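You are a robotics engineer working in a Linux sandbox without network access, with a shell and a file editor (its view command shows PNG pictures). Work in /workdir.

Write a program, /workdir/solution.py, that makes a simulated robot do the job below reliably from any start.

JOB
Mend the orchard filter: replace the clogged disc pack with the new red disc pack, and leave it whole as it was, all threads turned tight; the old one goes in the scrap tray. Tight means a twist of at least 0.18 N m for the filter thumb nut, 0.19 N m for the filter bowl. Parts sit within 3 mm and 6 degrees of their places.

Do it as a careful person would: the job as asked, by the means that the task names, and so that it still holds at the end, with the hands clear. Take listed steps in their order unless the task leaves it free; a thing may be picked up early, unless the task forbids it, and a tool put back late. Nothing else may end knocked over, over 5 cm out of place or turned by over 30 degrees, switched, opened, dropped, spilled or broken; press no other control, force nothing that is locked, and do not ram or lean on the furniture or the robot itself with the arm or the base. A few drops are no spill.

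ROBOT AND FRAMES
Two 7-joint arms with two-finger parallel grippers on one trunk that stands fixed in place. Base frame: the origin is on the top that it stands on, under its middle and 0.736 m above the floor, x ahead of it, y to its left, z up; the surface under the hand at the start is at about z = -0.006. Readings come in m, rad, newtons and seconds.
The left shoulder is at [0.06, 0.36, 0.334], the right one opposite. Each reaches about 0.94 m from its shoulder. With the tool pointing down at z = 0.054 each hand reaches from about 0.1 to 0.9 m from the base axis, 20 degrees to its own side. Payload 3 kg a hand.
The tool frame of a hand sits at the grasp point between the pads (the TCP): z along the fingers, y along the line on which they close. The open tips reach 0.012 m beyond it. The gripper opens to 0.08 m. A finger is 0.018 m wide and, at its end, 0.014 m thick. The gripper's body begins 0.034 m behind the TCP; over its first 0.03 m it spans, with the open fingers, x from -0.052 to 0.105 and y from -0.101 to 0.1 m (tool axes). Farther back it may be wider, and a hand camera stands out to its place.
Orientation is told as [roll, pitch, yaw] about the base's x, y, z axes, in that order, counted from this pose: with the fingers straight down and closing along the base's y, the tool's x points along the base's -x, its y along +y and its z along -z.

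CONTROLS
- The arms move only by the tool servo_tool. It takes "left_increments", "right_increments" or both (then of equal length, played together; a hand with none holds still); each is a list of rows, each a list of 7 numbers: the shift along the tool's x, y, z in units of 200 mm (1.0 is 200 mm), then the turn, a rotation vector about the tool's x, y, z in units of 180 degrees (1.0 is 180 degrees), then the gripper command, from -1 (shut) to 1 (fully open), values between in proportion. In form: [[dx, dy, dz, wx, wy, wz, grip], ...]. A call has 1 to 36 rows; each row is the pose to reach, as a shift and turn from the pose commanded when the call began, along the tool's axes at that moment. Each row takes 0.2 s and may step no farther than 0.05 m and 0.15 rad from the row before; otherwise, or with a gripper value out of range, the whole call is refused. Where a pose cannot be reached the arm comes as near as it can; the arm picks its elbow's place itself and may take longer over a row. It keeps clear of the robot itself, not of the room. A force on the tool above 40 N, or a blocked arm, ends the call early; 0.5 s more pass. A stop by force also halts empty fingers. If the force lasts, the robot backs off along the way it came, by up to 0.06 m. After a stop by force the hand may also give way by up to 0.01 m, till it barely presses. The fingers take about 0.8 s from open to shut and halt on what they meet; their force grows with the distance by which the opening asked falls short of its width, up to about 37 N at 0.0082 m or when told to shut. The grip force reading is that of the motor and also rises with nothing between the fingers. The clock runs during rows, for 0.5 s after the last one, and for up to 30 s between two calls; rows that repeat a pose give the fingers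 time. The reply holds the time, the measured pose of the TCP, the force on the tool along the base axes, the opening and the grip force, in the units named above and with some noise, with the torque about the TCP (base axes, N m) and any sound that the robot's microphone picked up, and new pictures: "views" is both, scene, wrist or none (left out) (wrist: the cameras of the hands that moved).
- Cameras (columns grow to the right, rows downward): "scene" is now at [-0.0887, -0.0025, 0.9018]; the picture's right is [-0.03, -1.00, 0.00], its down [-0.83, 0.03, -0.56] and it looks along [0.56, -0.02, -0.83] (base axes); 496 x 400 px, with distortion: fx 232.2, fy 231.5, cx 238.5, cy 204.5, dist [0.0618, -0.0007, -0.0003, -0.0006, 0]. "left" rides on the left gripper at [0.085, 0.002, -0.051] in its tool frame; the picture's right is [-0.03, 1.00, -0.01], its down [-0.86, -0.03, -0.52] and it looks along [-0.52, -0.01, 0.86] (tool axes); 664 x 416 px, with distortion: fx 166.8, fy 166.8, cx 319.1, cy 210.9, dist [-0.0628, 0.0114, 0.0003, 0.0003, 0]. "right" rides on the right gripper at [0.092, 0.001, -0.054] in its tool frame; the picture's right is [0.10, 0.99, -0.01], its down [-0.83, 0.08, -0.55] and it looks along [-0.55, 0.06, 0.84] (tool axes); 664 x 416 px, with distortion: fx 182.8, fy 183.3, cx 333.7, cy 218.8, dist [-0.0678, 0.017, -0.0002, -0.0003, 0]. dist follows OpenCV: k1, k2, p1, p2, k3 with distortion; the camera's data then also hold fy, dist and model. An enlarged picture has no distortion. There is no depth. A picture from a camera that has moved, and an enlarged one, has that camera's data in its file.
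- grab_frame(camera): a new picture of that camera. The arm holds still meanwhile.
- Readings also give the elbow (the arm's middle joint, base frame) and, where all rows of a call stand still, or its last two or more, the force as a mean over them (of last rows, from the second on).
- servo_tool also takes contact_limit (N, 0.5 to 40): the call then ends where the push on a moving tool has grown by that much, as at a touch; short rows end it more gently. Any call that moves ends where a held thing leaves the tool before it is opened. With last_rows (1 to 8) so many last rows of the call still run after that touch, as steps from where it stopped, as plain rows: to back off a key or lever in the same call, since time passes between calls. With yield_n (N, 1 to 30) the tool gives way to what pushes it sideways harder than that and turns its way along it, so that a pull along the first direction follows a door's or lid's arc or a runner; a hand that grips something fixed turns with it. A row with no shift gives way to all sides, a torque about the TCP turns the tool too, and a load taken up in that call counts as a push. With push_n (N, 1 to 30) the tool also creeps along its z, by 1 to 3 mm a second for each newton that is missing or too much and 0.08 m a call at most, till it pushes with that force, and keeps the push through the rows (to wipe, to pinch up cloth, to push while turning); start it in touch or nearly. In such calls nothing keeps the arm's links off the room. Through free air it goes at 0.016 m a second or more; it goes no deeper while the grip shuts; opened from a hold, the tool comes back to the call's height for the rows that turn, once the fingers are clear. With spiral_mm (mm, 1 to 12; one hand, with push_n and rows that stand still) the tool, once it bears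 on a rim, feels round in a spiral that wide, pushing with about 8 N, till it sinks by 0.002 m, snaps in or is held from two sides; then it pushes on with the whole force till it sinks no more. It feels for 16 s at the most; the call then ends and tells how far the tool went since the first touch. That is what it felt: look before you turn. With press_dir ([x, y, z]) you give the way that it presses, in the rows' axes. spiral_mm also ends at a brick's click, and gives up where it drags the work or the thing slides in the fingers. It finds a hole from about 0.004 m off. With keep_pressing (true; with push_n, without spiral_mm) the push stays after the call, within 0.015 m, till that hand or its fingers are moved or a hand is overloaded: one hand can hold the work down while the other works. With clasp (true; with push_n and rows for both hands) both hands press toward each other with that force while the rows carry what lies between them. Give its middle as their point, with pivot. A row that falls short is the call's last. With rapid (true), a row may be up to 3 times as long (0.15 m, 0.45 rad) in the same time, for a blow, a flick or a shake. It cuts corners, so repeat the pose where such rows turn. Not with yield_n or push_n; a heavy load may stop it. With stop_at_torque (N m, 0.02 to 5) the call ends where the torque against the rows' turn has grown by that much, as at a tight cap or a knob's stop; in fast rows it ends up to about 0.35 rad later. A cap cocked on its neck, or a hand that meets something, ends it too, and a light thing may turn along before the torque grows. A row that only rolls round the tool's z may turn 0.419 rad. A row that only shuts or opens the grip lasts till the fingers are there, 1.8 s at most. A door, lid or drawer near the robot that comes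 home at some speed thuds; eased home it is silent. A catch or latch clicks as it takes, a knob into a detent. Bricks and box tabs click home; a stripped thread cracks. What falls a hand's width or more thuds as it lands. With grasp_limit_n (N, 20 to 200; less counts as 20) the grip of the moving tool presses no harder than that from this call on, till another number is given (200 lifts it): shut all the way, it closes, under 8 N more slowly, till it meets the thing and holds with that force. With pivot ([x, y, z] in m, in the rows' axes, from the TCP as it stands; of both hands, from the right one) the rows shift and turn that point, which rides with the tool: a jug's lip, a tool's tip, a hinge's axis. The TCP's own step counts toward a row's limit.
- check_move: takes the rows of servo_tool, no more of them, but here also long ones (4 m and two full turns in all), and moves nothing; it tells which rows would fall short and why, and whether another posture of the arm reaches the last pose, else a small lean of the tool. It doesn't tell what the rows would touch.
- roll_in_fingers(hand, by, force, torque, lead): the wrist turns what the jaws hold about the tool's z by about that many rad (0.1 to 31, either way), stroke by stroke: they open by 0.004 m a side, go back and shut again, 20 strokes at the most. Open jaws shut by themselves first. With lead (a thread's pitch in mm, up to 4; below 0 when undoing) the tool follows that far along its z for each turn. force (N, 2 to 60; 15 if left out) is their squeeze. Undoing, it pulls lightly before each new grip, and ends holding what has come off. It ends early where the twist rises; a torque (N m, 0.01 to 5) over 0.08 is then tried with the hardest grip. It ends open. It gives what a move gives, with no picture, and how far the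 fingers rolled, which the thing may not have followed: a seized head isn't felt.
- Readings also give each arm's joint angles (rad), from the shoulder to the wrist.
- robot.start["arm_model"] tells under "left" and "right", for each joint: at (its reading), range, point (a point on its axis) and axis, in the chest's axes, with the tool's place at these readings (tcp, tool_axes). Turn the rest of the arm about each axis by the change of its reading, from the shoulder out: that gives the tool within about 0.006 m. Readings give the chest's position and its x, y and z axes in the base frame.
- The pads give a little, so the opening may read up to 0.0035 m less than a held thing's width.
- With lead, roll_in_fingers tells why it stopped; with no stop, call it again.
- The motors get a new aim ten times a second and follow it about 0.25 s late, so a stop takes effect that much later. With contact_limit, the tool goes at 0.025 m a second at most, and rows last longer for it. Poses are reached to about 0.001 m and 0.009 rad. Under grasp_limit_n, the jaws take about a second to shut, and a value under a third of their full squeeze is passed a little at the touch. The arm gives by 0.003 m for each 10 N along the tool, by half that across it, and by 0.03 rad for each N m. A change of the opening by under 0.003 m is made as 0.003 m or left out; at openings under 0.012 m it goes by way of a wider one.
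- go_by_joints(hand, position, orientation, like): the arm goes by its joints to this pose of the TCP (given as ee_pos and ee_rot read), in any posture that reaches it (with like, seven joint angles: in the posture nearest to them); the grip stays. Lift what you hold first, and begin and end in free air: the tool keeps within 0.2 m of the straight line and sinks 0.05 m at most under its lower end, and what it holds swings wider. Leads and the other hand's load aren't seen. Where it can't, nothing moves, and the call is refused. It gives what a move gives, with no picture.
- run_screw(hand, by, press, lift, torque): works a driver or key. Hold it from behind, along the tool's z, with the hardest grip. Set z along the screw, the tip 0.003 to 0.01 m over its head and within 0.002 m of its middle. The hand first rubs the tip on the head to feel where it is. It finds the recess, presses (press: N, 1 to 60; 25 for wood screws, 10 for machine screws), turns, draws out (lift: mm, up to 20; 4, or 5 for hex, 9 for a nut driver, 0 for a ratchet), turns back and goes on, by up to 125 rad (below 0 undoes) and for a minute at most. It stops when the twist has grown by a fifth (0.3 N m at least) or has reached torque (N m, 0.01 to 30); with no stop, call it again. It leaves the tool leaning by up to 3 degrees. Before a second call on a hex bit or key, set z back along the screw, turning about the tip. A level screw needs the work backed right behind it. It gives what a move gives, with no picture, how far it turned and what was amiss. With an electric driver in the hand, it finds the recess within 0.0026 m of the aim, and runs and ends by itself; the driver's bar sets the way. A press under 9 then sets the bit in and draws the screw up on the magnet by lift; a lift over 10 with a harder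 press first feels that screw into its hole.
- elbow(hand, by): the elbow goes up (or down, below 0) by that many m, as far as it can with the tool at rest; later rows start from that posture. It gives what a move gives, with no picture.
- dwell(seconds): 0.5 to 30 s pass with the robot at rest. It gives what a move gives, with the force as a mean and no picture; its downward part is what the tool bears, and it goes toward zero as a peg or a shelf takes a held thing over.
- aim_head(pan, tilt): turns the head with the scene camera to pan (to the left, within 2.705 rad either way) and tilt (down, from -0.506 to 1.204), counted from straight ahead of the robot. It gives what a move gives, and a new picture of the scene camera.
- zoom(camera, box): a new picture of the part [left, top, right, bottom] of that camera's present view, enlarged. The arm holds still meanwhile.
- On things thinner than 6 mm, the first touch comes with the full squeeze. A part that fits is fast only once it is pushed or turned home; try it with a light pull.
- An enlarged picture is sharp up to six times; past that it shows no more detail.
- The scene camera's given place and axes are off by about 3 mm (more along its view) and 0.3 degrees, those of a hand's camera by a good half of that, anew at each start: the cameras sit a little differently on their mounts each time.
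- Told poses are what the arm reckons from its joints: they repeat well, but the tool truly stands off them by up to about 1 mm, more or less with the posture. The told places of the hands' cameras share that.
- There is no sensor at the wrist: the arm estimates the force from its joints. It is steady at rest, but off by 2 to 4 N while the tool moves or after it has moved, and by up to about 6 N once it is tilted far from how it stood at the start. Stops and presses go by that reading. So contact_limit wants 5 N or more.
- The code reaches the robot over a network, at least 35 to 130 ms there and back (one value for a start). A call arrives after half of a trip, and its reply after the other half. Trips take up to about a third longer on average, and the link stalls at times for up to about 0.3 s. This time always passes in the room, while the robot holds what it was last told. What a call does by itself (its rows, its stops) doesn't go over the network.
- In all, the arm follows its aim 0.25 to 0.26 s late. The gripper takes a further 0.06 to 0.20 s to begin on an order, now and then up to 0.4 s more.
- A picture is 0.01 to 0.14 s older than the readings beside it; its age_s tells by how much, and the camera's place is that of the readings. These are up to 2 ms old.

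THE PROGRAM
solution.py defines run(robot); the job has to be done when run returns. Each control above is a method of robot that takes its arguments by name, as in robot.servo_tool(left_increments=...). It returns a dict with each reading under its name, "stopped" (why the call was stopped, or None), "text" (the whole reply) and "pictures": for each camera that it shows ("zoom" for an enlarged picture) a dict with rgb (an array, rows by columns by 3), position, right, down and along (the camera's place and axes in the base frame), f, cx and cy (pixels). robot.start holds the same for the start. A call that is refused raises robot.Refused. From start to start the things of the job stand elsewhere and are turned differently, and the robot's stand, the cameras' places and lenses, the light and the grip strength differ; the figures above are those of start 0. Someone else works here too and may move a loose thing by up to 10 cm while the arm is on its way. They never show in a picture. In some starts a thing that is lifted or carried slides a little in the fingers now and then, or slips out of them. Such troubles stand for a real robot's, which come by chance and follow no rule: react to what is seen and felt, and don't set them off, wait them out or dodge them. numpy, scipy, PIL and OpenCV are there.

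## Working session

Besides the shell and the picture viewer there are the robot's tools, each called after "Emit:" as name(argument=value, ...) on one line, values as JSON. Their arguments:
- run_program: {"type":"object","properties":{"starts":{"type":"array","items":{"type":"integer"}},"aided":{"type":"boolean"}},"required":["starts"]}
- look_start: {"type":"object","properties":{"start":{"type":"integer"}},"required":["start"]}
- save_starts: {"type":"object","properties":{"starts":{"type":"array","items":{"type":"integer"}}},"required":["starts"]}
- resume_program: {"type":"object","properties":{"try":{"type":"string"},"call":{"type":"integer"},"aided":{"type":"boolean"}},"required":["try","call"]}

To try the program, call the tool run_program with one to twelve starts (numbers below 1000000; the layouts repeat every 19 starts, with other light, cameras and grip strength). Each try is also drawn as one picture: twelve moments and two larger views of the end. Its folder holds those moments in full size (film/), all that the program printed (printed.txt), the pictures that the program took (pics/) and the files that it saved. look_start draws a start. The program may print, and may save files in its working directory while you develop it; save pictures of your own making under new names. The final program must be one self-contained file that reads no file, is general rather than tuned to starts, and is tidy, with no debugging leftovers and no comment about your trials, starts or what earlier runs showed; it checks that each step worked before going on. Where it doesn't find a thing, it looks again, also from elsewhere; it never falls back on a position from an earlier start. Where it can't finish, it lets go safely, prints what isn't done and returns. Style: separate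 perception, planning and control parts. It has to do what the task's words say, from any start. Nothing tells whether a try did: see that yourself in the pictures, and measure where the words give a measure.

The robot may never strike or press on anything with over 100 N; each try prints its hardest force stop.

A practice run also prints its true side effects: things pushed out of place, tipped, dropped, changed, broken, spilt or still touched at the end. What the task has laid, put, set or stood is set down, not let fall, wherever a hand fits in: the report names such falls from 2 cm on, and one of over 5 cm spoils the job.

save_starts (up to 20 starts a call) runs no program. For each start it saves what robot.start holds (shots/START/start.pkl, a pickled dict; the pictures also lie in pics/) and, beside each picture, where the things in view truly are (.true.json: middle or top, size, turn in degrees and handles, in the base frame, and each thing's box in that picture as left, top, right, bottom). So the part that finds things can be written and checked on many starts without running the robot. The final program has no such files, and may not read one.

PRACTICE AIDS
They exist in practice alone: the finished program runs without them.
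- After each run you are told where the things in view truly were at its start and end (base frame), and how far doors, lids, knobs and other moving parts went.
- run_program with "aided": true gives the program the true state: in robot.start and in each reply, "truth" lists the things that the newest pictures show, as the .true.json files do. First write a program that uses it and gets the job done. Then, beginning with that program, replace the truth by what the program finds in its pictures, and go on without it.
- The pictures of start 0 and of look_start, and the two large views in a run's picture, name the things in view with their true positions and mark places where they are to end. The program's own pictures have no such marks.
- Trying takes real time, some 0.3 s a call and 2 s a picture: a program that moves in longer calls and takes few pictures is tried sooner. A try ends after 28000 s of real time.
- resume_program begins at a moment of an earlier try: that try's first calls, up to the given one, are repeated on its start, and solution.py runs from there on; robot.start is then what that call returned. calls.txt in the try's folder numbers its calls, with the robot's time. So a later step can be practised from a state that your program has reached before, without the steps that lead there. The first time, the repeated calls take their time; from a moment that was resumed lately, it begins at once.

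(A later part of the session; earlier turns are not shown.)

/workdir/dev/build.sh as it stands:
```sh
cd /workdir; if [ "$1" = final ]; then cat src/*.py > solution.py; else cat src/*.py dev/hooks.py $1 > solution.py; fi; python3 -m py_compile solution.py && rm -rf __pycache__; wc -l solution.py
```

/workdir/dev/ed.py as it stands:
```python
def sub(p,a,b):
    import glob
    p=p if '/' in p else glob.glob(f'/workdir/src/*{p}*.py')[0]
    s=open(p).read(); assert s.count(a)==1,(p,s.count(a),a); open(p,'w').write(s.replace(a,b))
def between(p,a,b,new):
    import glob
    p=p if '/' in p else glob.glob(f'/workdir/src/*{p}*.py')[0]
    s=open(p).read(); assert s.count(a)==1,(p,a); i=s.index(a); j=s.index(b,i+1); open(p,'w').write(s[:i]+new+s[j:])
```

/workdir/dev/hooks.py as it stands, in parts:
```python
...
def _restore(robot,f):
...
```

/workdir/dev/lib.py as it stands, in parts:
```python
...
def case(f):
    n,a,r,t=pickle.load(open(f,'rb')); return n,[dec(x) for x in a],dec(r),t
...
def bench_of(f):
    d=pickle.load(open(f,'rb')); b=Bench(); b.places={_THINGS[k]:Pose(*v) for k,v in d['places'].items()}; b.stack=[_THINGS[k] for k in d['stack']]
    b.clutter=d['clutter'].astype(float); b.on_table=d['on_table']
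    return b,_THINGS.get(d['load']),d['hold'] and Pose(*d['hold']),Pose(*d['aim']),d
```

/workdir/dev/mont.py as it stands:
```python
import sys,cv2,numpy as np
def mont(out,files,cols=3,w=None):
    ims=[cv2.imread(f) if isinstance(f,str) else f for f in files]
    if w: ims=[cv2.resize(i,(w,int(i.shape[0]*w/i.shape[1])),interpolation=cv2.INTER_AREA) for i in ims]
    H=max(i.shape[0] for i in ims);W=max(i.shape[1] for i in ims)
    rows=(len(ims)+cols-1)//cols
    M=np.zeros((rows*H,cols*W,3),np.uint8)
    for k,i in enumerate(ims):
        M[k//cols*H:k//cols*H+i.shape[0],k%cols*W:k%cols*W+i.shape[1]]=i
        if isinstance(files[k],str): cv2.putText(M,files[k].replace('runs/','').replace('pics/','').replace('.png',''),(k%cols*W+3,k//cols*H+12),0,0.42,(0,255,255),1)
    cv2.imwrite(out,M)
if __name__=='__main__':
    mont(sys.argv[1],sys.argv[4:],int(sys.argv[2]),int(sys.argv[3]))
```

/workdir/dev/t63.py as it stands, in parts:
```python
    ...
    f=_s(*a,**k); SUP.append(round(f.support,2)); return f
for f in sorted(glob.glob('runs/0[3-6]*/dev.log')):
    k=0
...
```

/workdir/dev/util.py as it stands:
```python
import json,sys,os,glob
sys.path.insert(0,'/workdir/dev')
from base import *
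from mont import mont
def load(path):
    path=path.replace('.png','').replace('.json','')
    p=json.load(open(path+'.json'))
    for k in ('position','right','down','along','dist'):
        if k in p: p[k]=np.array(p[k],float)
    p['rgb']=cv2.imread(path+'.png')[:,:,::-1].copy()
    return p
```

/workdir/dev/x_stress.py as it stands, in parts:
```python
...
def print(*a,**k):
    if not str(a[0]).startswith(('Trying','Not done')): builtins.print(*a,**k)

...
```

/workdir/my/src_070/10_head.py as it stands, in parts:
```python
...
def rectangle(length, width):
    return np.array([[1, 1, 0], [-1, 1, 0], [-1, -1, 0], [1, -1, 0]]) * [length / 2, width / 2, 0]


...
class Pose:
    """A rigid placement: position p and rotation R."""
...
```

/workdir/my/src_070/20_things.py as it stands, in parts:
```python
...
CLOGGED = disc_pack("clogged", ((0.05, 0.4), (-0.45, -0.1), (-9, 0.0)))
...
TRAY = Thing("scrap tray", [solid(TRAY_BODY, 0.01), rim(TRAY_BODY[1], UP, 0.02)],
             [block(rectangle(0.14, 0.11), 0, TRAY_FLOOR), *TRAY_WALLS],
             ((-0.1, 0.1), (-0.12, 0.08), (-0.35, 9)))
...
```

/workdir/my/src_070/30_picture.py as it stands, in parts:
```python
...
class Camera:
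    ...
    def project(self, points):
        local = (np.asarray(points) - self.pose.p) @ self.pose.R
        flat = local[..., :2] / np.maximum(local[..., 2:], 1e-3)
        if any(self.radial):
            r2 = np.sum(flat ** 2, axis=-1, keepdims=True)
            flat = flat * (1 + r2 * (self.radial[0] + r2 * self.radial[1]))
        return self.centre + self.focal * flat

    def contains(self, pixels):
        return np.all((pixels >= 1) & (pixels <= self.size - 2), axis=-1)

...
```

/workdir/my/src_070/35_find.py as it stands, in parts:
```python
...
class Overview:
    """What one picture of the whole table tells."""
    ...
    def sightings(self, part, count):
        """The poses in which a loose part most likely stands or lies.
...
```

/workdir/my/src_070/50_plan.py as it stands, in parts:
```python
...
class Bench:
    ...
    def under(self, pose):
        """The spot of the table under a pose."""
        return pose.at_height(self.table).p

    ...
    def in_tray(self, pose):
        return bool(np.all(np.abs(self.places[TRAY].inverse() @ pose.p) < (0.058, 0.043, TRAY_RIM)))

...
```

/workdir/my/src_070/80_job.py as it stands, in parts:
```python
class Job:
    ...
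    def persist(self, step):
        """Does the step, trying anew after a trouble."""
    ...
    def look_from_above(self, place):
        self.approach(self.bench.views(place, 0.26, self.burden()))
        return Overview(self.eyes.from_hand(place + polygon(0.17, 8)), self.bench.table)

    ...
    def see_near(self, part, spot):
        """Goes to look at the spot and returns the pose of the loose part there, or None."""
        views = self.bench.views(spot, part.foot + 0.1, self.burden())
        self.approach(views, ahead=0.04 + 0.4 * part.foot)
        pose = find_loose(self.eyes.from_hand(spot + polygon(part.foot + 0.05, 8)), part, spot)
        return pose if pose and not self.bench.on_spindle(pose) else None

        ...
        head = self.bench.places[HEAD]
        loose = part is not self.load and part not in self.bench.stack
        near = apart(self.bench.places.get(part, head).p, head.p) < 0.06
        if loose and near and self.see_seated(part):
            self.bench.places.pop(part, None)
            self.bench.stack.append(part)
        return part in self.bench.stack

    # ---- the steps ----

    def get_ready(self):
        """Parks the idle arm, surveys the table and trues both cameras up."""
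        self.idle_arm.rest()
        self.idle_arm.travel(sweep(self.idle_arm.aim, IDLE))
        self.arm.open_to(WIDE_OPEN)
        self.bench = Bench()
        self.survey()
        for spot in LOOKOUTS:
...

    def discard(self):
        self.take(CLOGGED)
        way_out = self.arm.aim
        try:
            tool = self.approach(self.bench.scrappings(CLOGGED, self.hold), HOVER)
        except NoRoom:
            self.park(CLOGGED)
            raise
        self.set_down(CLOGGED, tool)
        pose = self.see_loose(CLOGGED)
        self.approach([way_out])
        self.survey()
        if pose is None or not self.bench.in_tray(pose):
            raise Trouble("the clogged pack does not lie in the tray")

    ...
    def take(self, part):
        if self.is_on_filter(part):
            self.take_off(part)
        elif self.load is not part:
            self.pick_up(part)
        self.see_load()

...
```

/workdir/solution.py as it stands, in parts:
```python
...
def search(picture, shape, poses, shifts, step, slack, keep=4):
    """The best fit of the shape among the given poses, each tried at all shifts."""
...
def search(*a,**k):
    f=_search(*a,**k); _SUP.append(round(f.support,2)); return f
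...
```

Emit:
run_program(starts=[5101,5103,5105,5107,5109,5110,5111,5113], aided=true)

```text
start 5101: the program ran to its end; ended at 695 s after 419 calls; force stops 0; side effects: filter red on the floor; picture: runs/071_start5101/film.png
truly, at the start (base frame, m): filter head middle [0.472, 0.09, 0.078], turned 157.0 degrees; red disc pack middle [0.607, -0.072, 0.019], turned 152.0 degrees; yellow disc pack middle [0.472, 0.09, 0.101], turned 157.0 degrees; blue disc pack middle [0.472, 0.09, 0.123], turned 157.0 degrees; filter collar middle [0.472, 0.09, 0.139], turned 157.0 degrees; filter thumb nut middle [0.472, 0.09, 0.152], turned -74.0 degrees; filter bowl middle [0.472, 0.09, 0.127], turned -43.0 degrees; clogged disc pack middle [0.472, 0.09, 0.079], turned 157.0 degrees; filter scrap top [0.193, 0.159, 0.004], turned 131.0 degrees; filter spares board middle [0.645, -0.102, 0.009], turned 170.0 degrees
truly, at the end (base frame, m): filter head middle [0.472, 0.09, 0.078], turned 157.0 degrees; red disc pack middle [0.586, 0.379, -0.709], turned 157.0 degrees; yellow disc pack middle [0.34, -0.06, 0.011], turned 102.0 degrees; blue disc pack middle [0.3, 0.099, 0.011], turned -124.0 degrees; filter collar middle [0.52, -0.06, 0.005], turned -153.0 degrees; filter thumb nut middle [0.32, 0.2, 0.008], turned -136.0 degrees; filter bowl middle [0.76, -0.179, 0.069], turned -50.0 degrees; clogged disc pack middle [0.202, 0.169, 0.015], turned 42.0 degrees; filter scrap top [0.193, 0.159, 0.004], turned 131.0 degrees; orchard filter leaflet middle [0.229, -0.246, 0.132], turned 141.0 degrees; orange t-shirt middle [0.602, -0.49, 0.037], its own corners (two of the hem, then the upper outer ends) [[0.64, -0.434, 0.007], [0.611,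 -0.482, 0.007], [0.506, -0.461, 0.007], [0.697, -0.49, 0.007]], the middle of its top edge [0.533, -0.567, 0.008], 21% lying open
END             ^^^^^^^^^^^^^^^^^^^^^^^^^^^
ValueError: gave up

start 5103: the program ran to its end; ended at 544 s after 186 calls; force stops 0; side effects: filter bowl on the floor; picture: runs/071_start5103/film.png
truly, at the start (base frame, m): filter head middle [0.556, 0.053, 0.069], turned 126.0 degrees; red disc pack middle [0.601, -0.172, 0.007], turned 118.0 degrees; yellow disc pack middle [0.556, 0.053, 0.092], turned 126.0 degrees; blue disc pack middle [0.556, 0.053, 0.114], turned 126.0 degrees; filter collar middle [0.556, 0.053, 0.13], turned 126.0 degrees; filter thumb nut middle [0.556, 0.053, 0.143], turned 126.0 degrees; filter bowl middle [0.556, 0.053, 0.117], turned -115.0 degrees; clogged disc pack middle [0.556, 0.053, 0.07], turned 126.0 degrees; filter scrap top [0.423, 0.282, -0.005], turned 106.0 degrees; filter spares board middle [0.531, -0.224, 0.0], turned 89.0 degrees
truly, at the end (base frame, m): filter head middle [0.556, 0.053, 0.069], turned 126.0 degrees; red disc pack middle [0.601, -0.173, 0.007], turned 116.0 degrees; yellow disc pack middle [0.556, 0.053, 0.092], turned 126.0 degrees; blue disc pack middle [0.556, 0.053, 0.114], turned 126.0 degrees; filter collar middle [0.556, 0.053, 0.13], turned 126.0 degrees; filter thumb nut middle [0.556, 0.053, 0.143], turned 126.0 degrees; filter bowl middle [1.307, -0.405, -0.71], turned 138.0 degrees; clogged disc pack middle [0.556, 0.053, 0.07], turned 126.0 degrees; filter scrap top [0.423, 0.282, -0.005], turned 106.0 degrees; orchard filter leaflet middle [0.215, -0.081, 0.123], turned 106.0 degrees; filter spares board middle [0.531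, -0.224, 0.0], turned 89.0 degrees; orange t-shirt middle [0.307, -0.521, 0.028], its own corners (two of the hem, then the upper outer ends) [[0.372, -0.503, -0.002], [0.319, -0.52, -0.002], [0.252, -0.437, -0.002], [0.38, -0.582, -0.002]], the middle of its top edge [0.205, -0.536, -0.001], 21% lying open; small wash basket middle [0.302, -0.512, 0.024], turned 105.0 degrees
END             ^^^^^^^^^^^^^^^^^^^^^^^^^^^
ValueError: gave up

start 5105: the program ran to its end; ended at 732 s after 507 calls; force stops 0; side effects: filter yellow on the floor; picture: runs/071_start5105/film.png
truly, at the start (base frame, m): filter head middle [0.411, -0.013, 0.076], turned 150.0 degrees; red disc pack middle [0.517, -0.211, 0.017], turned 134.0 degrees; yellow disc pack middle [0.411, -0.013, 0.099], turned 150.0 degrees; blue disc pack middle [0.411, -0.013, 0.121], turned 150.0 degrees; filter collar middle [0.411, -0.013, 0.137], turned 150.0 degrees; filter thumb nut middle [0.411, -0.013, 0.151], turned -159.0 degrees; filter bowl middle [0.411, -0.013, 0.125], turned 38.0 degrees; clogged disc pack middle [0.411, -0.013, 0.077], turned 150.0 degrees; filter scrap top [0.292, 0.162, 0.002], turned 125.0 degrees; scrap tray middle [0.292, 0.162, 0.013], turned 125.0 degrees; filter spares board middle [0.567, -0.225, 0.007], turned 171.0 degrees
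truly, at the end (base frame, m): filter head middle [0.411, -0.013, 0.076], turned 150.0 degrees; red disc pack middle [0.411, -0.013, 0.077], turned 143.0 degrees; yellow disc pack middle [2.098, 2.003, -0.721], turned 119.0 degrees; blue disc pack middle [0.56, 0.041, 0.009], turned 50.0 degrees; filter collar middle [0.421, 0.166, 0.003], turned 56.0 degrees; filter thumb nut middle [0.58, -0.06, 0.006], turned -114.0 degrees; filter bowl middle [0.701, -0.24, 0.067], turned -84.0 degrees; clogged disc pack middle [0.303, 0.17, 0.013], turned 66.0 degrees; filter scrap top [0.291, 0.165, 0.002], turned 126.0 degrees; filter spares board middle [0.567, -0.225, 0.007], turned 171.0 degrees; orchard filter leaflet middle [0.205, -0.202, 0.13], turned 130.0 degrees; orange t-shirt middle [0.528, -0.577, 0.035], its own corners (two of the hem, then the upper outer ends) [[0.576, -0.53, 0.005], [0.538, -0.571, 0.005], [0.439, -0.53, 0.005], [0.621, -0.596, 0.005]], the middle of its top edge [0.446, -0.64, 0.005], 21% lying open; small wash basket middle [0.519, -0.572, 0.031], turned 133.0 degrees
END             ^^^^^^^^^^^^^^^^^^^^^^^^^^^
ValueError: gave up

start 5107: the program ran to its end; ended at 1015 s after 663 calls; force stops 0; side effects: clogged disc pack was let fall 4 cm into its place; picture: runs/071_start5107/film.png
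truly, at the start (base frame, m): filter head middle [0.406, 0.083, 0.075], turned 162.0 degrees; red disc pack middle [0.534, -0.085, 0.015], turned 133.0 degrees; yellow disc pack middle [0.406, 0.083, 0.097], turned 162.0 degrees; blue disc pack middle [0.406, 0.083, 0.119], turned 162.0 degrees; filter collar middle [0.406, 0.083, 0.135], turned 162.0 degrees; filter thumb nut middle [0.406, 0.083, 0.15], turned 82.0 degrees; filter bowl middle [0.406, 0.083, 0.122], turned 162.0 degrees; clogged disc pack middle [0.406, 0.083, 0.075], turned 162.0 degrees; filter scrap top [0.149, 0.143, 0.0], turned 128.0 degrees; filter spares board middle [0.569, -0.087, 0.005], turned -162.0 degrees
truly, at the end (base frame, m): 
Could not put the clogged pack in the tray, since the fingers missed the clogged disc pack.

start 5109: the program ran to its end; ended at 534 s after 164 calls; force stops 0; side effects: filter bowl on the floor; picture: runs/071_start5109/film.png
truly, at the start (base frame, m): filter head middle [0.437, -0.033, 0.068], turned 99.0 degrees; red disc pack middle [0.582, -0.209, 0.006], turned 114.0 degrees; yellow disc pack middle [0.437, -0.033, 0.091], turned 99.0 degrees; blue disc pack middle [0.437, -0.033, 0.113], turned 99.0 degrees; filter collar middle [0.437, -0.033, 0.129], turned 99.0 degrees; filter thumb nut middle [0.437, -0.033, 0.142], turned 99.0 degrees; filter bowl middle [0.437, -0.033, 0.116], turned 99.0 degrees; clogged disc pack middle [0.437, -0.033, 0.069], turned 99.0 degrees; filter scrap top [0.427, 0.191, -0.006], turned 117.0 degrees; filter spares board middle [0.507, -0.268, -0.001], turned 92.0 degrees; orchard filter leaflet middle [0.206, -0.053, 0.123], turned 97.0 degrees; scrap tray middle [0.427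, 0.191, 0.005], turned 117.0 degrees
truly, at the end (base frame, m): filter head middle [0.437, -0.033, 0.068], turned 99.0 degrees; red disc pack middle [0.582, -0.209, 0.006], turned 114.0 degrees; yellow disc pack middle [0.437, -0.033, 0.091], turned 99.0 degrees; blue disc pack middle [0.437, -0.033, 0.113], turned 99.0 degrees; filter collar middle [0.437, -0.033, 0.129], turned 99.0 degrees; filter thumb nut middle [0.437, -0.033, 0.142], turned 99.0 degrees; filter bowl middle [1.098, 0.339, -0.711], turned 149.0 degrees; clogged disc pack middle [0.437, -0.033, 0.069], turned 99.0 degrees; filter scrap top [0.427, 0.191, -0.006], turned 117.0 degrees; filter spares board middle [0.507, -0.268, -0.001], turned 92.0 degrees; orchard filter leaflet middle [0.206, -0.053, 0.123], turned 97.0 degrees
END             ^^^^^^^^^^^^^^^^^^^^^^^^^^^
ValueError: gave up

start 5110: the program ran to its end; ended at 508 s after 178 calls; force stops 0; side effects: filter bowl on the floor; picture: runs/071_start5110/film.png
truly, at the start (base frame, m): filter head middle [0.521, -0.073, 0.075], turned 100.0 degrees; red disc pack middle [0.561, -0.289, 0.015], turned 100.0 degrees; yellow disc pack middle [0.521, -0.073, 0.097], turned 100.0 degrees; blue disc pack middle [0.521, -0.073, 0.119], turned 100.0 degrees; filter collar middle [0.521, -0.073, 0.135], turned 100.0 degrees; filter thumb nut middle [0.521, -0.073, 0.149], turned -132.0 degrees; filter bowl middle [0.521, -0.073, 0.123], turned 170.0 degrees; clogged disc pack middle [0.521, -0.073, 0.075], turned 100.0 degrees; filter scrap top [0.394, 0.211, 0.0], turned 115.0 degrees; scrap tray middle [0.394, 0.211, 0.011], turned 115.0 degrees
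truly, at the end (base frame, m): filter head middle [0.521, -0.073, 0.075], turned 100.0 degrees; red disc pack middle [0.561, -0.289, 0.015], turned 100.0 degrees; yellow disc pack middle [0.521, -0.073, 0.097], turned 100.0 degrees; blue disc pack middle [0.521, -0.072, 0.119], turned 97.0 degrees; filter collar middle [0.521, -0.073, 0.135], turned 100.0 degrees; filter thumb nut middle [0.521, -0.073, 0.149], turned -127.0 degrees; filter bowl middle [0.763, -0.256, -0.705], turned -73.0 degrees; clogged disc pack middle [0.521, -0.073, 0.075], turned 100.0 degrees; filter scrap top [0.394, 0.211, 0.0], turned 115.0 degrees; orchard filter leaflet middle [0.189, -0.052, 0.129], turned 106.0 degrees; scrap tray middle [0.394, 0.211, 0.011], turned 115.0 degrees
END             ^^^^^^^^^^^^^^^^^^^^^^^^^^^
ValueError: gave up

start 5111: the program ran to its end; ended at 765 s after 304 calls; force stops 0; side effects: filter bowl on the floor; picture: runs/071_start5111/film.png
truly, at the start (base frame, m): filter head middle [0.483, -0.097, 0.073], turned 63.0 degrees; red disc pack middle [0.483, -0.333, 0.013], turned 76.0 degrees; yellow disc pack middle [0.483, -0.097, 0.095], turned 63.0 degrees; blue disc pack middle [0.483, -0.097, 0.117], turned 63.0 degrees; filter collar middle [0.483, -0.097, 0.133], turned 63.0 degrees; filter thumb nut middle [0.483, -0.097, 0.149], turned 52.0 degrees; filter bowl middle [0.483, -0.097, 0.12], turned 63.0 degrees; clogged disc pack middle [0.483, -0.097, 0.073], turned 63.0 degrees; filter scrap top [0.532, 0.11, -0.002], turned 92.0 degrees; filter spares board middle [0.538, -0.293, 0.003], turned 39.0 degrees; scrap tray middle [0.532, 0.11, 0.009], turned 92.0 degrees
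truly, at the end (base frame, m): filter head middle [0.483, -0.097, 0.073], turned 63.0 degrees; red disc pack middle [0.483, -0.333, 0.013], turned 76.0 degrees; yellow disc pack middle [0.483, -0.097, 0.095], turned 63.0 degrees; blue disc pack middle [0.483, -0.097, 0.117], turned 63.0 degrees; filter collar middle [0.483, -0.097, 0.133], turned 63.0 degrees; filter thumb nut middle [0.483, -0.097, 0.149], turned 52.0 degrees; filter bowl middle [0.881, 1.476, -0.707], turned 118.0 degrees; clogged disc pack middle [0.483, -0.097, 0.073], turned 63.0 degrees; filter scrap top [0.537, 0.11, -0.002], turned 88.0 degrees; orchard filter leaflet middle [0.22, 0.004, 0.127], turned 98.0 degrees; scrap tray middle [0.537, 0.11, 0.009], turned 88.0 degrees
END             ^^^^^^^^^^^^^^^^^^^^^^^^^^^
ValueError: gave up

start 5113: the program ran to its end; ended at 650 s after 212 calls; force stops 0; side effects: filter bowl on the floor; picture: runs/071_start5113/film.png
truly, at the start (base frame, m): filter head middle [0.519, -0.046, 0.077], turned 117.0 degrees; red disc pack middle [0.526, -0.272, 0.016], turned 106.0 degrees; yellow disc pack middle [0.519, -0.046, 0.1], turned 117.0 degrees; blue disc pack middle [0.519, -0.046, 0.122], turned 117.0 degrees; filter collar middle [0.519, -0.046, 0.138], turned 117.0 degrees; filter thumb nut middle [0.519, -0.046, 0.15], turned 117.0 degrees; filter bowl middle [0.519, -0.046, 0.125], turned -150.0 degrees; clogged disc pack middle [0.519, -0.046, 0.078], turned 117.0 degrees; filter scrap top [0.485, 0.227, 0.003], turned 108.0 degrees; scrap tray middle [0.485, 0.227, 0.014], turned 108.0 degrees; filter spares board middle [0.44, -0.263, 0.008], turned 44.0 degrees
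truly, at the end (base frame, m): filter head middle [0.519, -0.046, 0.077], turned 117.0 degrees; red disc pack middle [0.565, -0.338, 0.01], turned -127.0 degrees; yellow disc pack middle [0.519, -0.046, 0.1], turned 117.0 degrees; blue disc pack middle [0.519, -0.046, 0.122], turned 117.0 degrees; filter collar middle [0.519, -0.046, 0.138], turned 117.0 degrees; filter thumb nut middle [0.519, -0.046, 0.15], turned 117.0 degrees; filter bowl middle [1.058, 0.308, -0.702], turned -77.0 degrees; clogged disc pack middle [0.519, -0.046, 0.078], turned 117.0 degrees; filter scrap top [0.485, 0.227, 0.003], turned 108.0 degrees; orchard filter leaflet middle [0.203, 0.03, 0.131], turned 109.0 degrees; scrap tray middle [0.485, 0.227, 0.014], turned 108.0 degrees
END             ^^^^^^^^^^^^^^^^^^^^^^^^^^^
ValueError: gave up
```

```bash
cd /workdir && for d in runs/071_*; do echo $d; grep "DROPPED" $d/dev.log | cut -c1-100; done; echo REAL; grep -H "left the tool" runs/0[2-7]*/dev.log | sed 's/servo_tool stopped in//; s/(right hand).*z /z /; s/\/dev.log//; s/runs\///' | cut -c1-110 | head -60
```

```text
runs/071_start5101
[56 113] DROPPED bowl [446.  64. 327.] head [472.  89.   1.]
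[189 365] DROPPED collar [517. -51.  94.] head [472.  90.  -0.]
[303 547] DROPPED red disc pack [420. 119. 201.] head [472.  90.  -0.]
runs/071_start5103
[59 117] DROPPED bowl [ 599. -142.  180.] head [556.  53.  -8.]
runs/071_start5105
[252 412] DROPPED yellow disc pack [388.  26. 198.] head [411. -13.  -2.]
[307 483] DROPPED yellow disc pack [215. 105.  88.] head [411. -13.  -2.]
[368 565] DROPPED yellow disc pack [673. -41.  69.] head [411. -13.  -2.]
[403 608] DROPPED yellow disc pack [411. -13. 198.] head [411. -13.  -2.]
runs/071_start5107
[135 240] DROPPED collar [315. 169. 137.] head [406.  83.  -3.]
[202 338] DROPPED collar [264. 220.  50.] head [406.  83.  -3.]
[262 437] DROPPED yellow disc pack [344. -70. 161.] head [406.  83.  -3.]
[313 516] DROPPED clogged disc pack [288. 112. 203.] head [406.  83.  -3.]
[380 605] DROPPED clogged disc pack [187. 128.  83.] head [406.  83.  -3.]
runs/071_start5109
[59 122] DROPPED bowl [ 527. -213.  178.] head [438. -34. -10.]
runs/071_start5110
[51 105] DROPPED bowl [529. -96. 323.] head [522. -73.  -3.]
runs/071_start5111
[50 104] DROPPED bowl [428.  63. 189.] head [483. -98.  -6.]
[160 324] DROPPED bowl [361. 249. 252.] head [483. -98.  -6.]
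runs/071_start5113
[52 108] DROPPED bowl [ 548. -156.  228.] head [519. -46.  -1.]
[79 170] DROPPED bowl [ 634. -250.   75.] head [519. -46.  -1.]
REAL
023_start14:[157 259]      row 11 z -0.13 w 0.0238
024_start14:[208 348]      row 3 z -0.03 w 0.0074
024_start14:[334 499]     servo_tool heard: thud|stopped in row 6 z -0.05 w 0.03
024_start7:[262 397]      row 5 z -0.07 w 0.0
026_start2:[101 187]      row 3 z -0.04 w 0.0
027_start17:[54 105]      row 15 z -0.05 w 0.0
027_start17:[371 620]     servo_tool heard: thud|stopped in row 8 z -0.06 w 0.0
028_start20:[569 853]      row 3 z -0.01 w 0.0174
028_start22:[138 242]     servo_tool heard: thud|stopped in row 7 z 0.05 w 0.0
028_start26:[141 238]      row 9 z 0.19 w 0.0014
028_start26:[389 558]      row 6 z 0.12 w 0.0
028_start29:[457 697]      row 8 z -0.02 w 0.0
032_start20:[47 90]      row 5 z -0.14 w 0.0
032_start20:[492 747]      row 5 z 0.01 w 0.0
032_start52:[333 519]     servo_tool heard: thud|stopped in row 14 z -0.09 w 0.0
032_start60:[147 245]      row 22 z -0.11 w 0.0
032_start66:[144 248]      row 8 z -0.08 w 0.0073
035_start20:[140 245]      row 11 z 0.12 w 0.0
035_start25:[366 564]      row 9 z -0.02 w 0.0
035_start30:[290 446]      row 1 z -0.13 w 0.0028
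035_start35:[114 201]     servo_tool heard: thud|stopped in row 11 z 0.03 w 0.0
036_start103:[297 454]      row 5 z 0.11 w 0.0
036_start105:[184 318]      row 12 z -0.03 w 0.0
036_start106:[379 573]      row 3 z 0.07 w 0.0
039_start1004:[152 250]      row 11 z -0.13 w 0.0
039_start1004:[244 388]      row 13 z -0.14 w 0.0
039_start1004:[537 762]      row 3 z 0.02 w 0.0
039_start1005:[261 429]      row 11 z 0.32 w 0.0025
039_start1007:[276 430]      row 3 z -0.31 w 0.0
043_start216:[171 283]      row 11 z -0.08 w 0.0115
044_start222:[494 716]      row 3 z 0.14 w 0.0
044_start223:[107 197]     servo_tool heard: thud|stopped in row 15 z 0.09 w 0.0
044_start223:[475 695]      row 3 z -0.03 w 0.0
053_start2005:[49 94]      row 22 z 0.11 w 0.0
053_start5005:[45 86]      row 20 z -0.02 w 0.0
053_start5032:[410 600]     servo_tool heard: thud|stopped in row 11 z -0.07 w 0.0
064_start5003:[178 309]      row 13 z -0.43 w 0.029
065_start5009:[335 545]      row 3 z -0.21 w 0.0
065_start5009:[388 617]      row 3 z 0.02 w 0.0121
065_start5033:[292 611]     servo_tool heard: thud|stopped in row 5 z 0.08 w 0.005
```

```bash
cd /workdir && grep -v "PRED\|UNCLEAR\|check:" runs/071_start5107/dev.log | cut -c1-150 | grep -A32 "DROPPED clogged" | tail -36
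```

```text
[364 585]    at [644.  12.  16.] yaw 30 tilt -8 gaps [ 12.  12.   9. -72.] q [ 0.5  0.8  0.1  1.7 -0.2  0.5  0.1]
[366 586]    find_again clogged disc pack [0.97] off [-0.1 -0.1  0.9] lean 89.9  0.1s
[376 597]    find_held clogged disc pack [0.76, 0.79] hold [-7.8 -0.   0.5] tilt 81.6 (was [-7.7 -0.2  0.7] 82.0)  0.4s
[380 605] DROPPED clogged disc pack [187. 128.  83.] head [406.  83.  -3.]
[380 605] TROUBLE dev drop
[382 608] discard
[382 608] pick_up clogged disc pack
[385 612]    at [236. 142. 108.] yaw 15 tilt 30 gaps [64. 64. 64. 64.] q [0.7 0.6 0.4 1.9 0.2 1.1 0.7]
[387 613]    find_loose clogged disc pack [0.18, 0.72] NONE 2.5s
[391 619]    at [231. 154. 257.] yaw 30 tilt 30 gaps [218. 218. 210.   4.] q [0.7 0.3 0.5 1.8 0.2 1.4 0.6]
[395 624]    at [192. 168. 108.] yaw -15 tilt 30 gaps [99. 99. 76. 38.] q [0.7 0.5 0.4 2.2 0.5 0.7 1. ]
[397 625]    find_loose clogged disc pack [0.35, 0.93] off [-0.9  2.3 24. ] lean 89.8  2.7s
[397 625] TROUBLE the arm has no room to get there
[401 633]    at [146. 182.  55.] yaw -15 tilt 44 gaps [  21.   21. -188. -203.] q [0.8 0.4 0.5 2.1 0.8 0.8 0.8]
[403 634]    find_again clogged disc pack [0.81] off [ 0.3 -0.1  0.8] lean 89.9  0.1s
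[405 640]     servo_tool stopped in row 18 (right hand): TOUCH z 56.8 F [ 0.3 -0.5  1. ] Tz 0.07 w 0.0
[406 643] TROUBLE the clogged disc pack had to be slid into the open
[408 645] discard
[408 645] pick_up clogged disc pack
[411 648]    at [205. 156. 111.] yaw -15 tilt 30 gaps [102. 102.  80.  42.] q [0.8 0.4 0.3 2.2 0.5 0.8 0.9]
[413 649]    find_loose clogged disc pack [0.28, 0.76] off [-26.8  10.   21.3] lean 89.8  2.6s
[413 649] TROUBLE the arm has no room to get there
[421 649]    NEAR gap 0.013
[422 649]    NEAR gap 0.013
[425 658]    at [135. 178.  55.] yaw -15 tilt 52 gaps [  11. -189. -207. -224.] q [0.8 0.5 0.4 2.1 0.9 1.  0.7]
[427 659]    find_again clogged disc pack [0.81] off [ 0.2 -0.1  0.5] lean 90.0  0.1s
[429 666]     servo_tool stopped in row 20 (right hand): TOUCH z 55.4 F [-0.5  0.7  1.5] Tz 0.0 w 0.0
[430 668] TROUBLE the clogged disc pack had to be slid into the open
[432 671] discard
[432 671] pick_up clogged disc pack
[435 674]    at [196. 156. 111.] yaw -15 tilt 30 gaps [102.  95.  57.  42.] q [0.9 0.4 0.2 2.2 0.6 0.8 0.9]
[437 675]    find_loose clogged disc pack [0.25, 0.45] NONE 2.4s
[451 683]    at [197. 169. 257.] yaw 0 tilt 30 gaps [210. 206. 191.  15.] q [0.9 0.2 0.3 2.  0.5 1.2 0.9]
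[456 693]    at [ 400. -600.  420.] yaw 0 tilt 0 gaps [171. 171. 171. 171.] q [ 0.4 -0.7 -0.8  2.3 -0.5  1.4 -0.2]
[458 700] elbow     elbow [-0.6 -0.4 -0.   2.3 -0.   1.3 -0.6] None
[461 708]    at [521. -88. 108.] yaw 90 tilt 30 gaps [118. 107. 107.  80.] q [ 0.2  0.7  0.6  1.9 -0.8  1.3 -0.4]
```

```bash
cd /workdir && cat > /tmp/e5.py <<'E'
exec(open('/workdir/dev/ed.py').read())
sub('job','''    # ---- the steps ----
''','''    def is_in_tray(self, part):
        """Tells whether the part is in the tray; one that is lost may have fallen into it."""
        if part is self.load or part in self.bench.stack:
            return False
        for pose in self.look_from_above(self.bench.places[TRAY].p).sightings(part, 1):
            if self.bench.in_tray(pose):
                self.bench.places[part] = pose
                return True
        return False

    # ---- the steps ----
''')
sub('job','''    def discard(self):
        self.take(CLOGGED)
''','''    def discard(self):
        if self.is_in_tray(CLOGGED):
            return
        self.take(CLOGGED)
''')
E
python3 /tmp/e5.py; cat > dev/t64.py <<'E'
exec(open('/workdir/dev/lib.py').read())
import multiprocessing as mp
def one(f):
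    try:
        n,a,r,t=case(f)
        if a[0].pose.p[2]>0.7: return None
        b=bench_of(sorted(glob.glob(f.rsplit('/',1)[0]+'/b*.pkl'))[0])[0]
    except Exception: return None
    if TRAY not in b.places: return None
    if not a[0].contains(a[0].project(b.places[TRAY]@rectangle(0.1,0.07))).all(): return None
    s=Overview(*a).sightings(CLOGGED,3); o=t.get('clogged disc pack')
    return f[5:-13],[int(b.in_tray(p)) for p in s],o and int(b.in_tray(Pose(o['centre'])))
if __name__=='__main__':
    cv2.setNumThreads(1)
    with mp.Pool() as p: R=[r for r in p.map(one,sorted(glob.glob('runs/0[4-7]*/f*_overview.pkl'))) if r]
    print(len(R))
    import collections
    C=collections.Counter((r[0].split('/')[0],tuple(r[1]),r[2]) for r in R if any(r[1]) or r[2] or '5107' in r[0])
    for k,v in C.items(): print(k,v)
E
OMP_NUM_THREADS=1 timeout 560 python3 dev/t64.py
```

```text
71
('042_start202', (1, 0, 1), None) 1
('042_start202', (1, 0, 0), None) 1
('042_start204', (1,), 1) 5
('042_start204', (1, 0), 1) 1
('043_start211', (1,), 1) 1
('043_start213', (1,), 1) 1
('053_start2005', (1,), 0) 1
('053_start5032', (1,), 1) 5
('064_start5017', (1, 0), 1) 2
('064_start5017', (1,), 1) 5
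('064_start5017', (1, 1), 1) 1
('065_start5009', (1,), 1) 2
('065_start5033', (1,), 1) 3
('069_start5048', (1,), 1) 1
('071_start5101', (1,), 1) 2
('071_start5105', (1,), 1) 2
('071_start5107', (), 0) 1
('071_start5107', (0,), None) 1
('071_start5107', (1,), None) 1
('071_start5107', (), None) 2
('071_start5110', (1,), 0) 1
('071_start5110', (1, 0), 0) 1
```

```bash
cd /workdir && cat > /tmp/e6.py <<'E'
exec(open('/workdir/dev/ed.py').read())
sub('job','''        for pose in self.look_from_above(self.bench.places[TRAY].p).sightings(part, 1):
            if self.bench.in_tray(pose):
''','''        sightings = self.look_from_above(self.bench.places[TRAY].p).sightings(part, 3)
        for sighting in filter(self.bench.in_tray, sightings):
            pose = self.see_near(part, self.bench.under(sighting))
            if pose and self.bench.in_tray(pose):
''')
E
python3 /tmp/e6.py; cat > dev/x_disc.py <<'E'

def run(robot):
    j=_restore(robot,open('/workdir/dev/resume.txt').read().split()[0])
    try: j.persist(j.discard); print('discarded'); j.persist(j.check_tray); print('checked')
    except Exception: print(traceback.format_exc()[-400:])
    j.persist(j.finish)
E
sh dev/build.sh dev/x_disc.py; echo /workdir/runs/071_start5107/b382.pkl > dev/resume.txt; ls runs/071_start5107/b38*
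```

```text
1951 solution.py
runs/071_start5107/b380.pkl
runs/071_start5107/b382.pkl
```

Emit:
resume_program(try="071_start5107", call=382, aided=true)

```text
start 5107: the program ran to its end; ended at 644 s after 30 calls; force stops 0; side effects: clogged disc pack was let fall 4 cm into its place; picture: runs/072_start5107/film.png
truly, at the start (base frame, m): filter head middle [0.406, 0.083, 0.075], turned 162.0 degrees; red disc pack middle [0.534, -0.085, 0.015], turned 133.0 degrees; yellow disc pack middle [0.406, 0.083, 0.097], turned 162.0 degrees; blue disc pack middle [0.406, 0.083, 0.119], turned 162.0 degrees; filter collar middle [0.406, 0.083, 0.135], turned 162.0 degrees; filter thumb nut middle [0.406, 0.083, 0.15], turned 82.0 degrees; filter bowl middle [0.406, 0.083, 0.122], turned 162.0 degrees; clogged disc pack middle [0.406, 0.083, 0.075], turned 162.0 degrees; filter scrap top [0.149, 0.143, 0.0], turned 128.0 degrees; filter spares board middle [0.569, -0.087, 0.005], turned -162.0 degrees
truly, at the end (base frame, m): 
discarded
checked
```

```bash
cd /workdir && awk 'length>100' src/*.py; rm -rf my/src_072 && cp -r src my/src_072 && sh dev/build.sh final && cp solution.py my/final_073.py && python3 -m pyflakes solution.py 2>&1 | head; python3 - <<'E'
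import ast,re
s=open('/workdir/solution.py').read(); t=ast.parse(s)
names=[n.name for n in ast.walk(t) if isinstance(n,(ast.FunctionDef,ast.ClassDef))]+[x.id for n in t.body if isinstance(n,ast.Assign) for x in ast.walk(n.targets[0]) if isinstance(x,ast.Name)]
print('unused',[n for n in set(names) if len(re.findall(r'\b'+n+r'\b',s))<2 and not n.startswith('__')])
print([w for w in ('open(','pickle','truth','dev','imwrite','sleep') if re.search(r'\b'+re.escape(w),s)])
E
sed -n 1,32p solution.py; grep -n "print(" solution.py
```

```text
1826 solution.py
python3.13: No module named pyflakes
unused ['run']
[]
"""Mends the orchard filter: swaps the clogged disc pack for the red one and screws it shut again.

After some geometry and the makes of the things come perception, planning and control.
Lengths are in metres and angles in radians; places are in the base frame unless said otherwise.
"""
import copy
import itertools
import math
from contextlib import suppress
from dataclasses import dataclass
from functools import partial

import cv2
import numpy as np
from scipy import ndimage
from scipy.spatial.transform import Rotation

# ==================================================================================================
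# Geometry
# ==================================================================================================

X, Y, UP = np.eye(3)
LEVEL = X + Y
DEGREE = math.pi / 180


def unit(vector):
    return vector / np.maximum(np.linalg.norm(vector, axis=-1, keepdims=True), 1e-12)


def turn(rotation_vector):
    return Rotation.from_rotvec(rotation_vector).as_matrix()
1346:                print(f"Trying again, since {trouble}.")
1817:            print(f"Could not {what}, since {trouble}.")
1819:                print(f"Not done: {shortcoming}.")
1822:        print("The filter is mended, and the clogged pack is in the tray.")
1826:        print(f"The hand is not clear, since {trouble}.")
```

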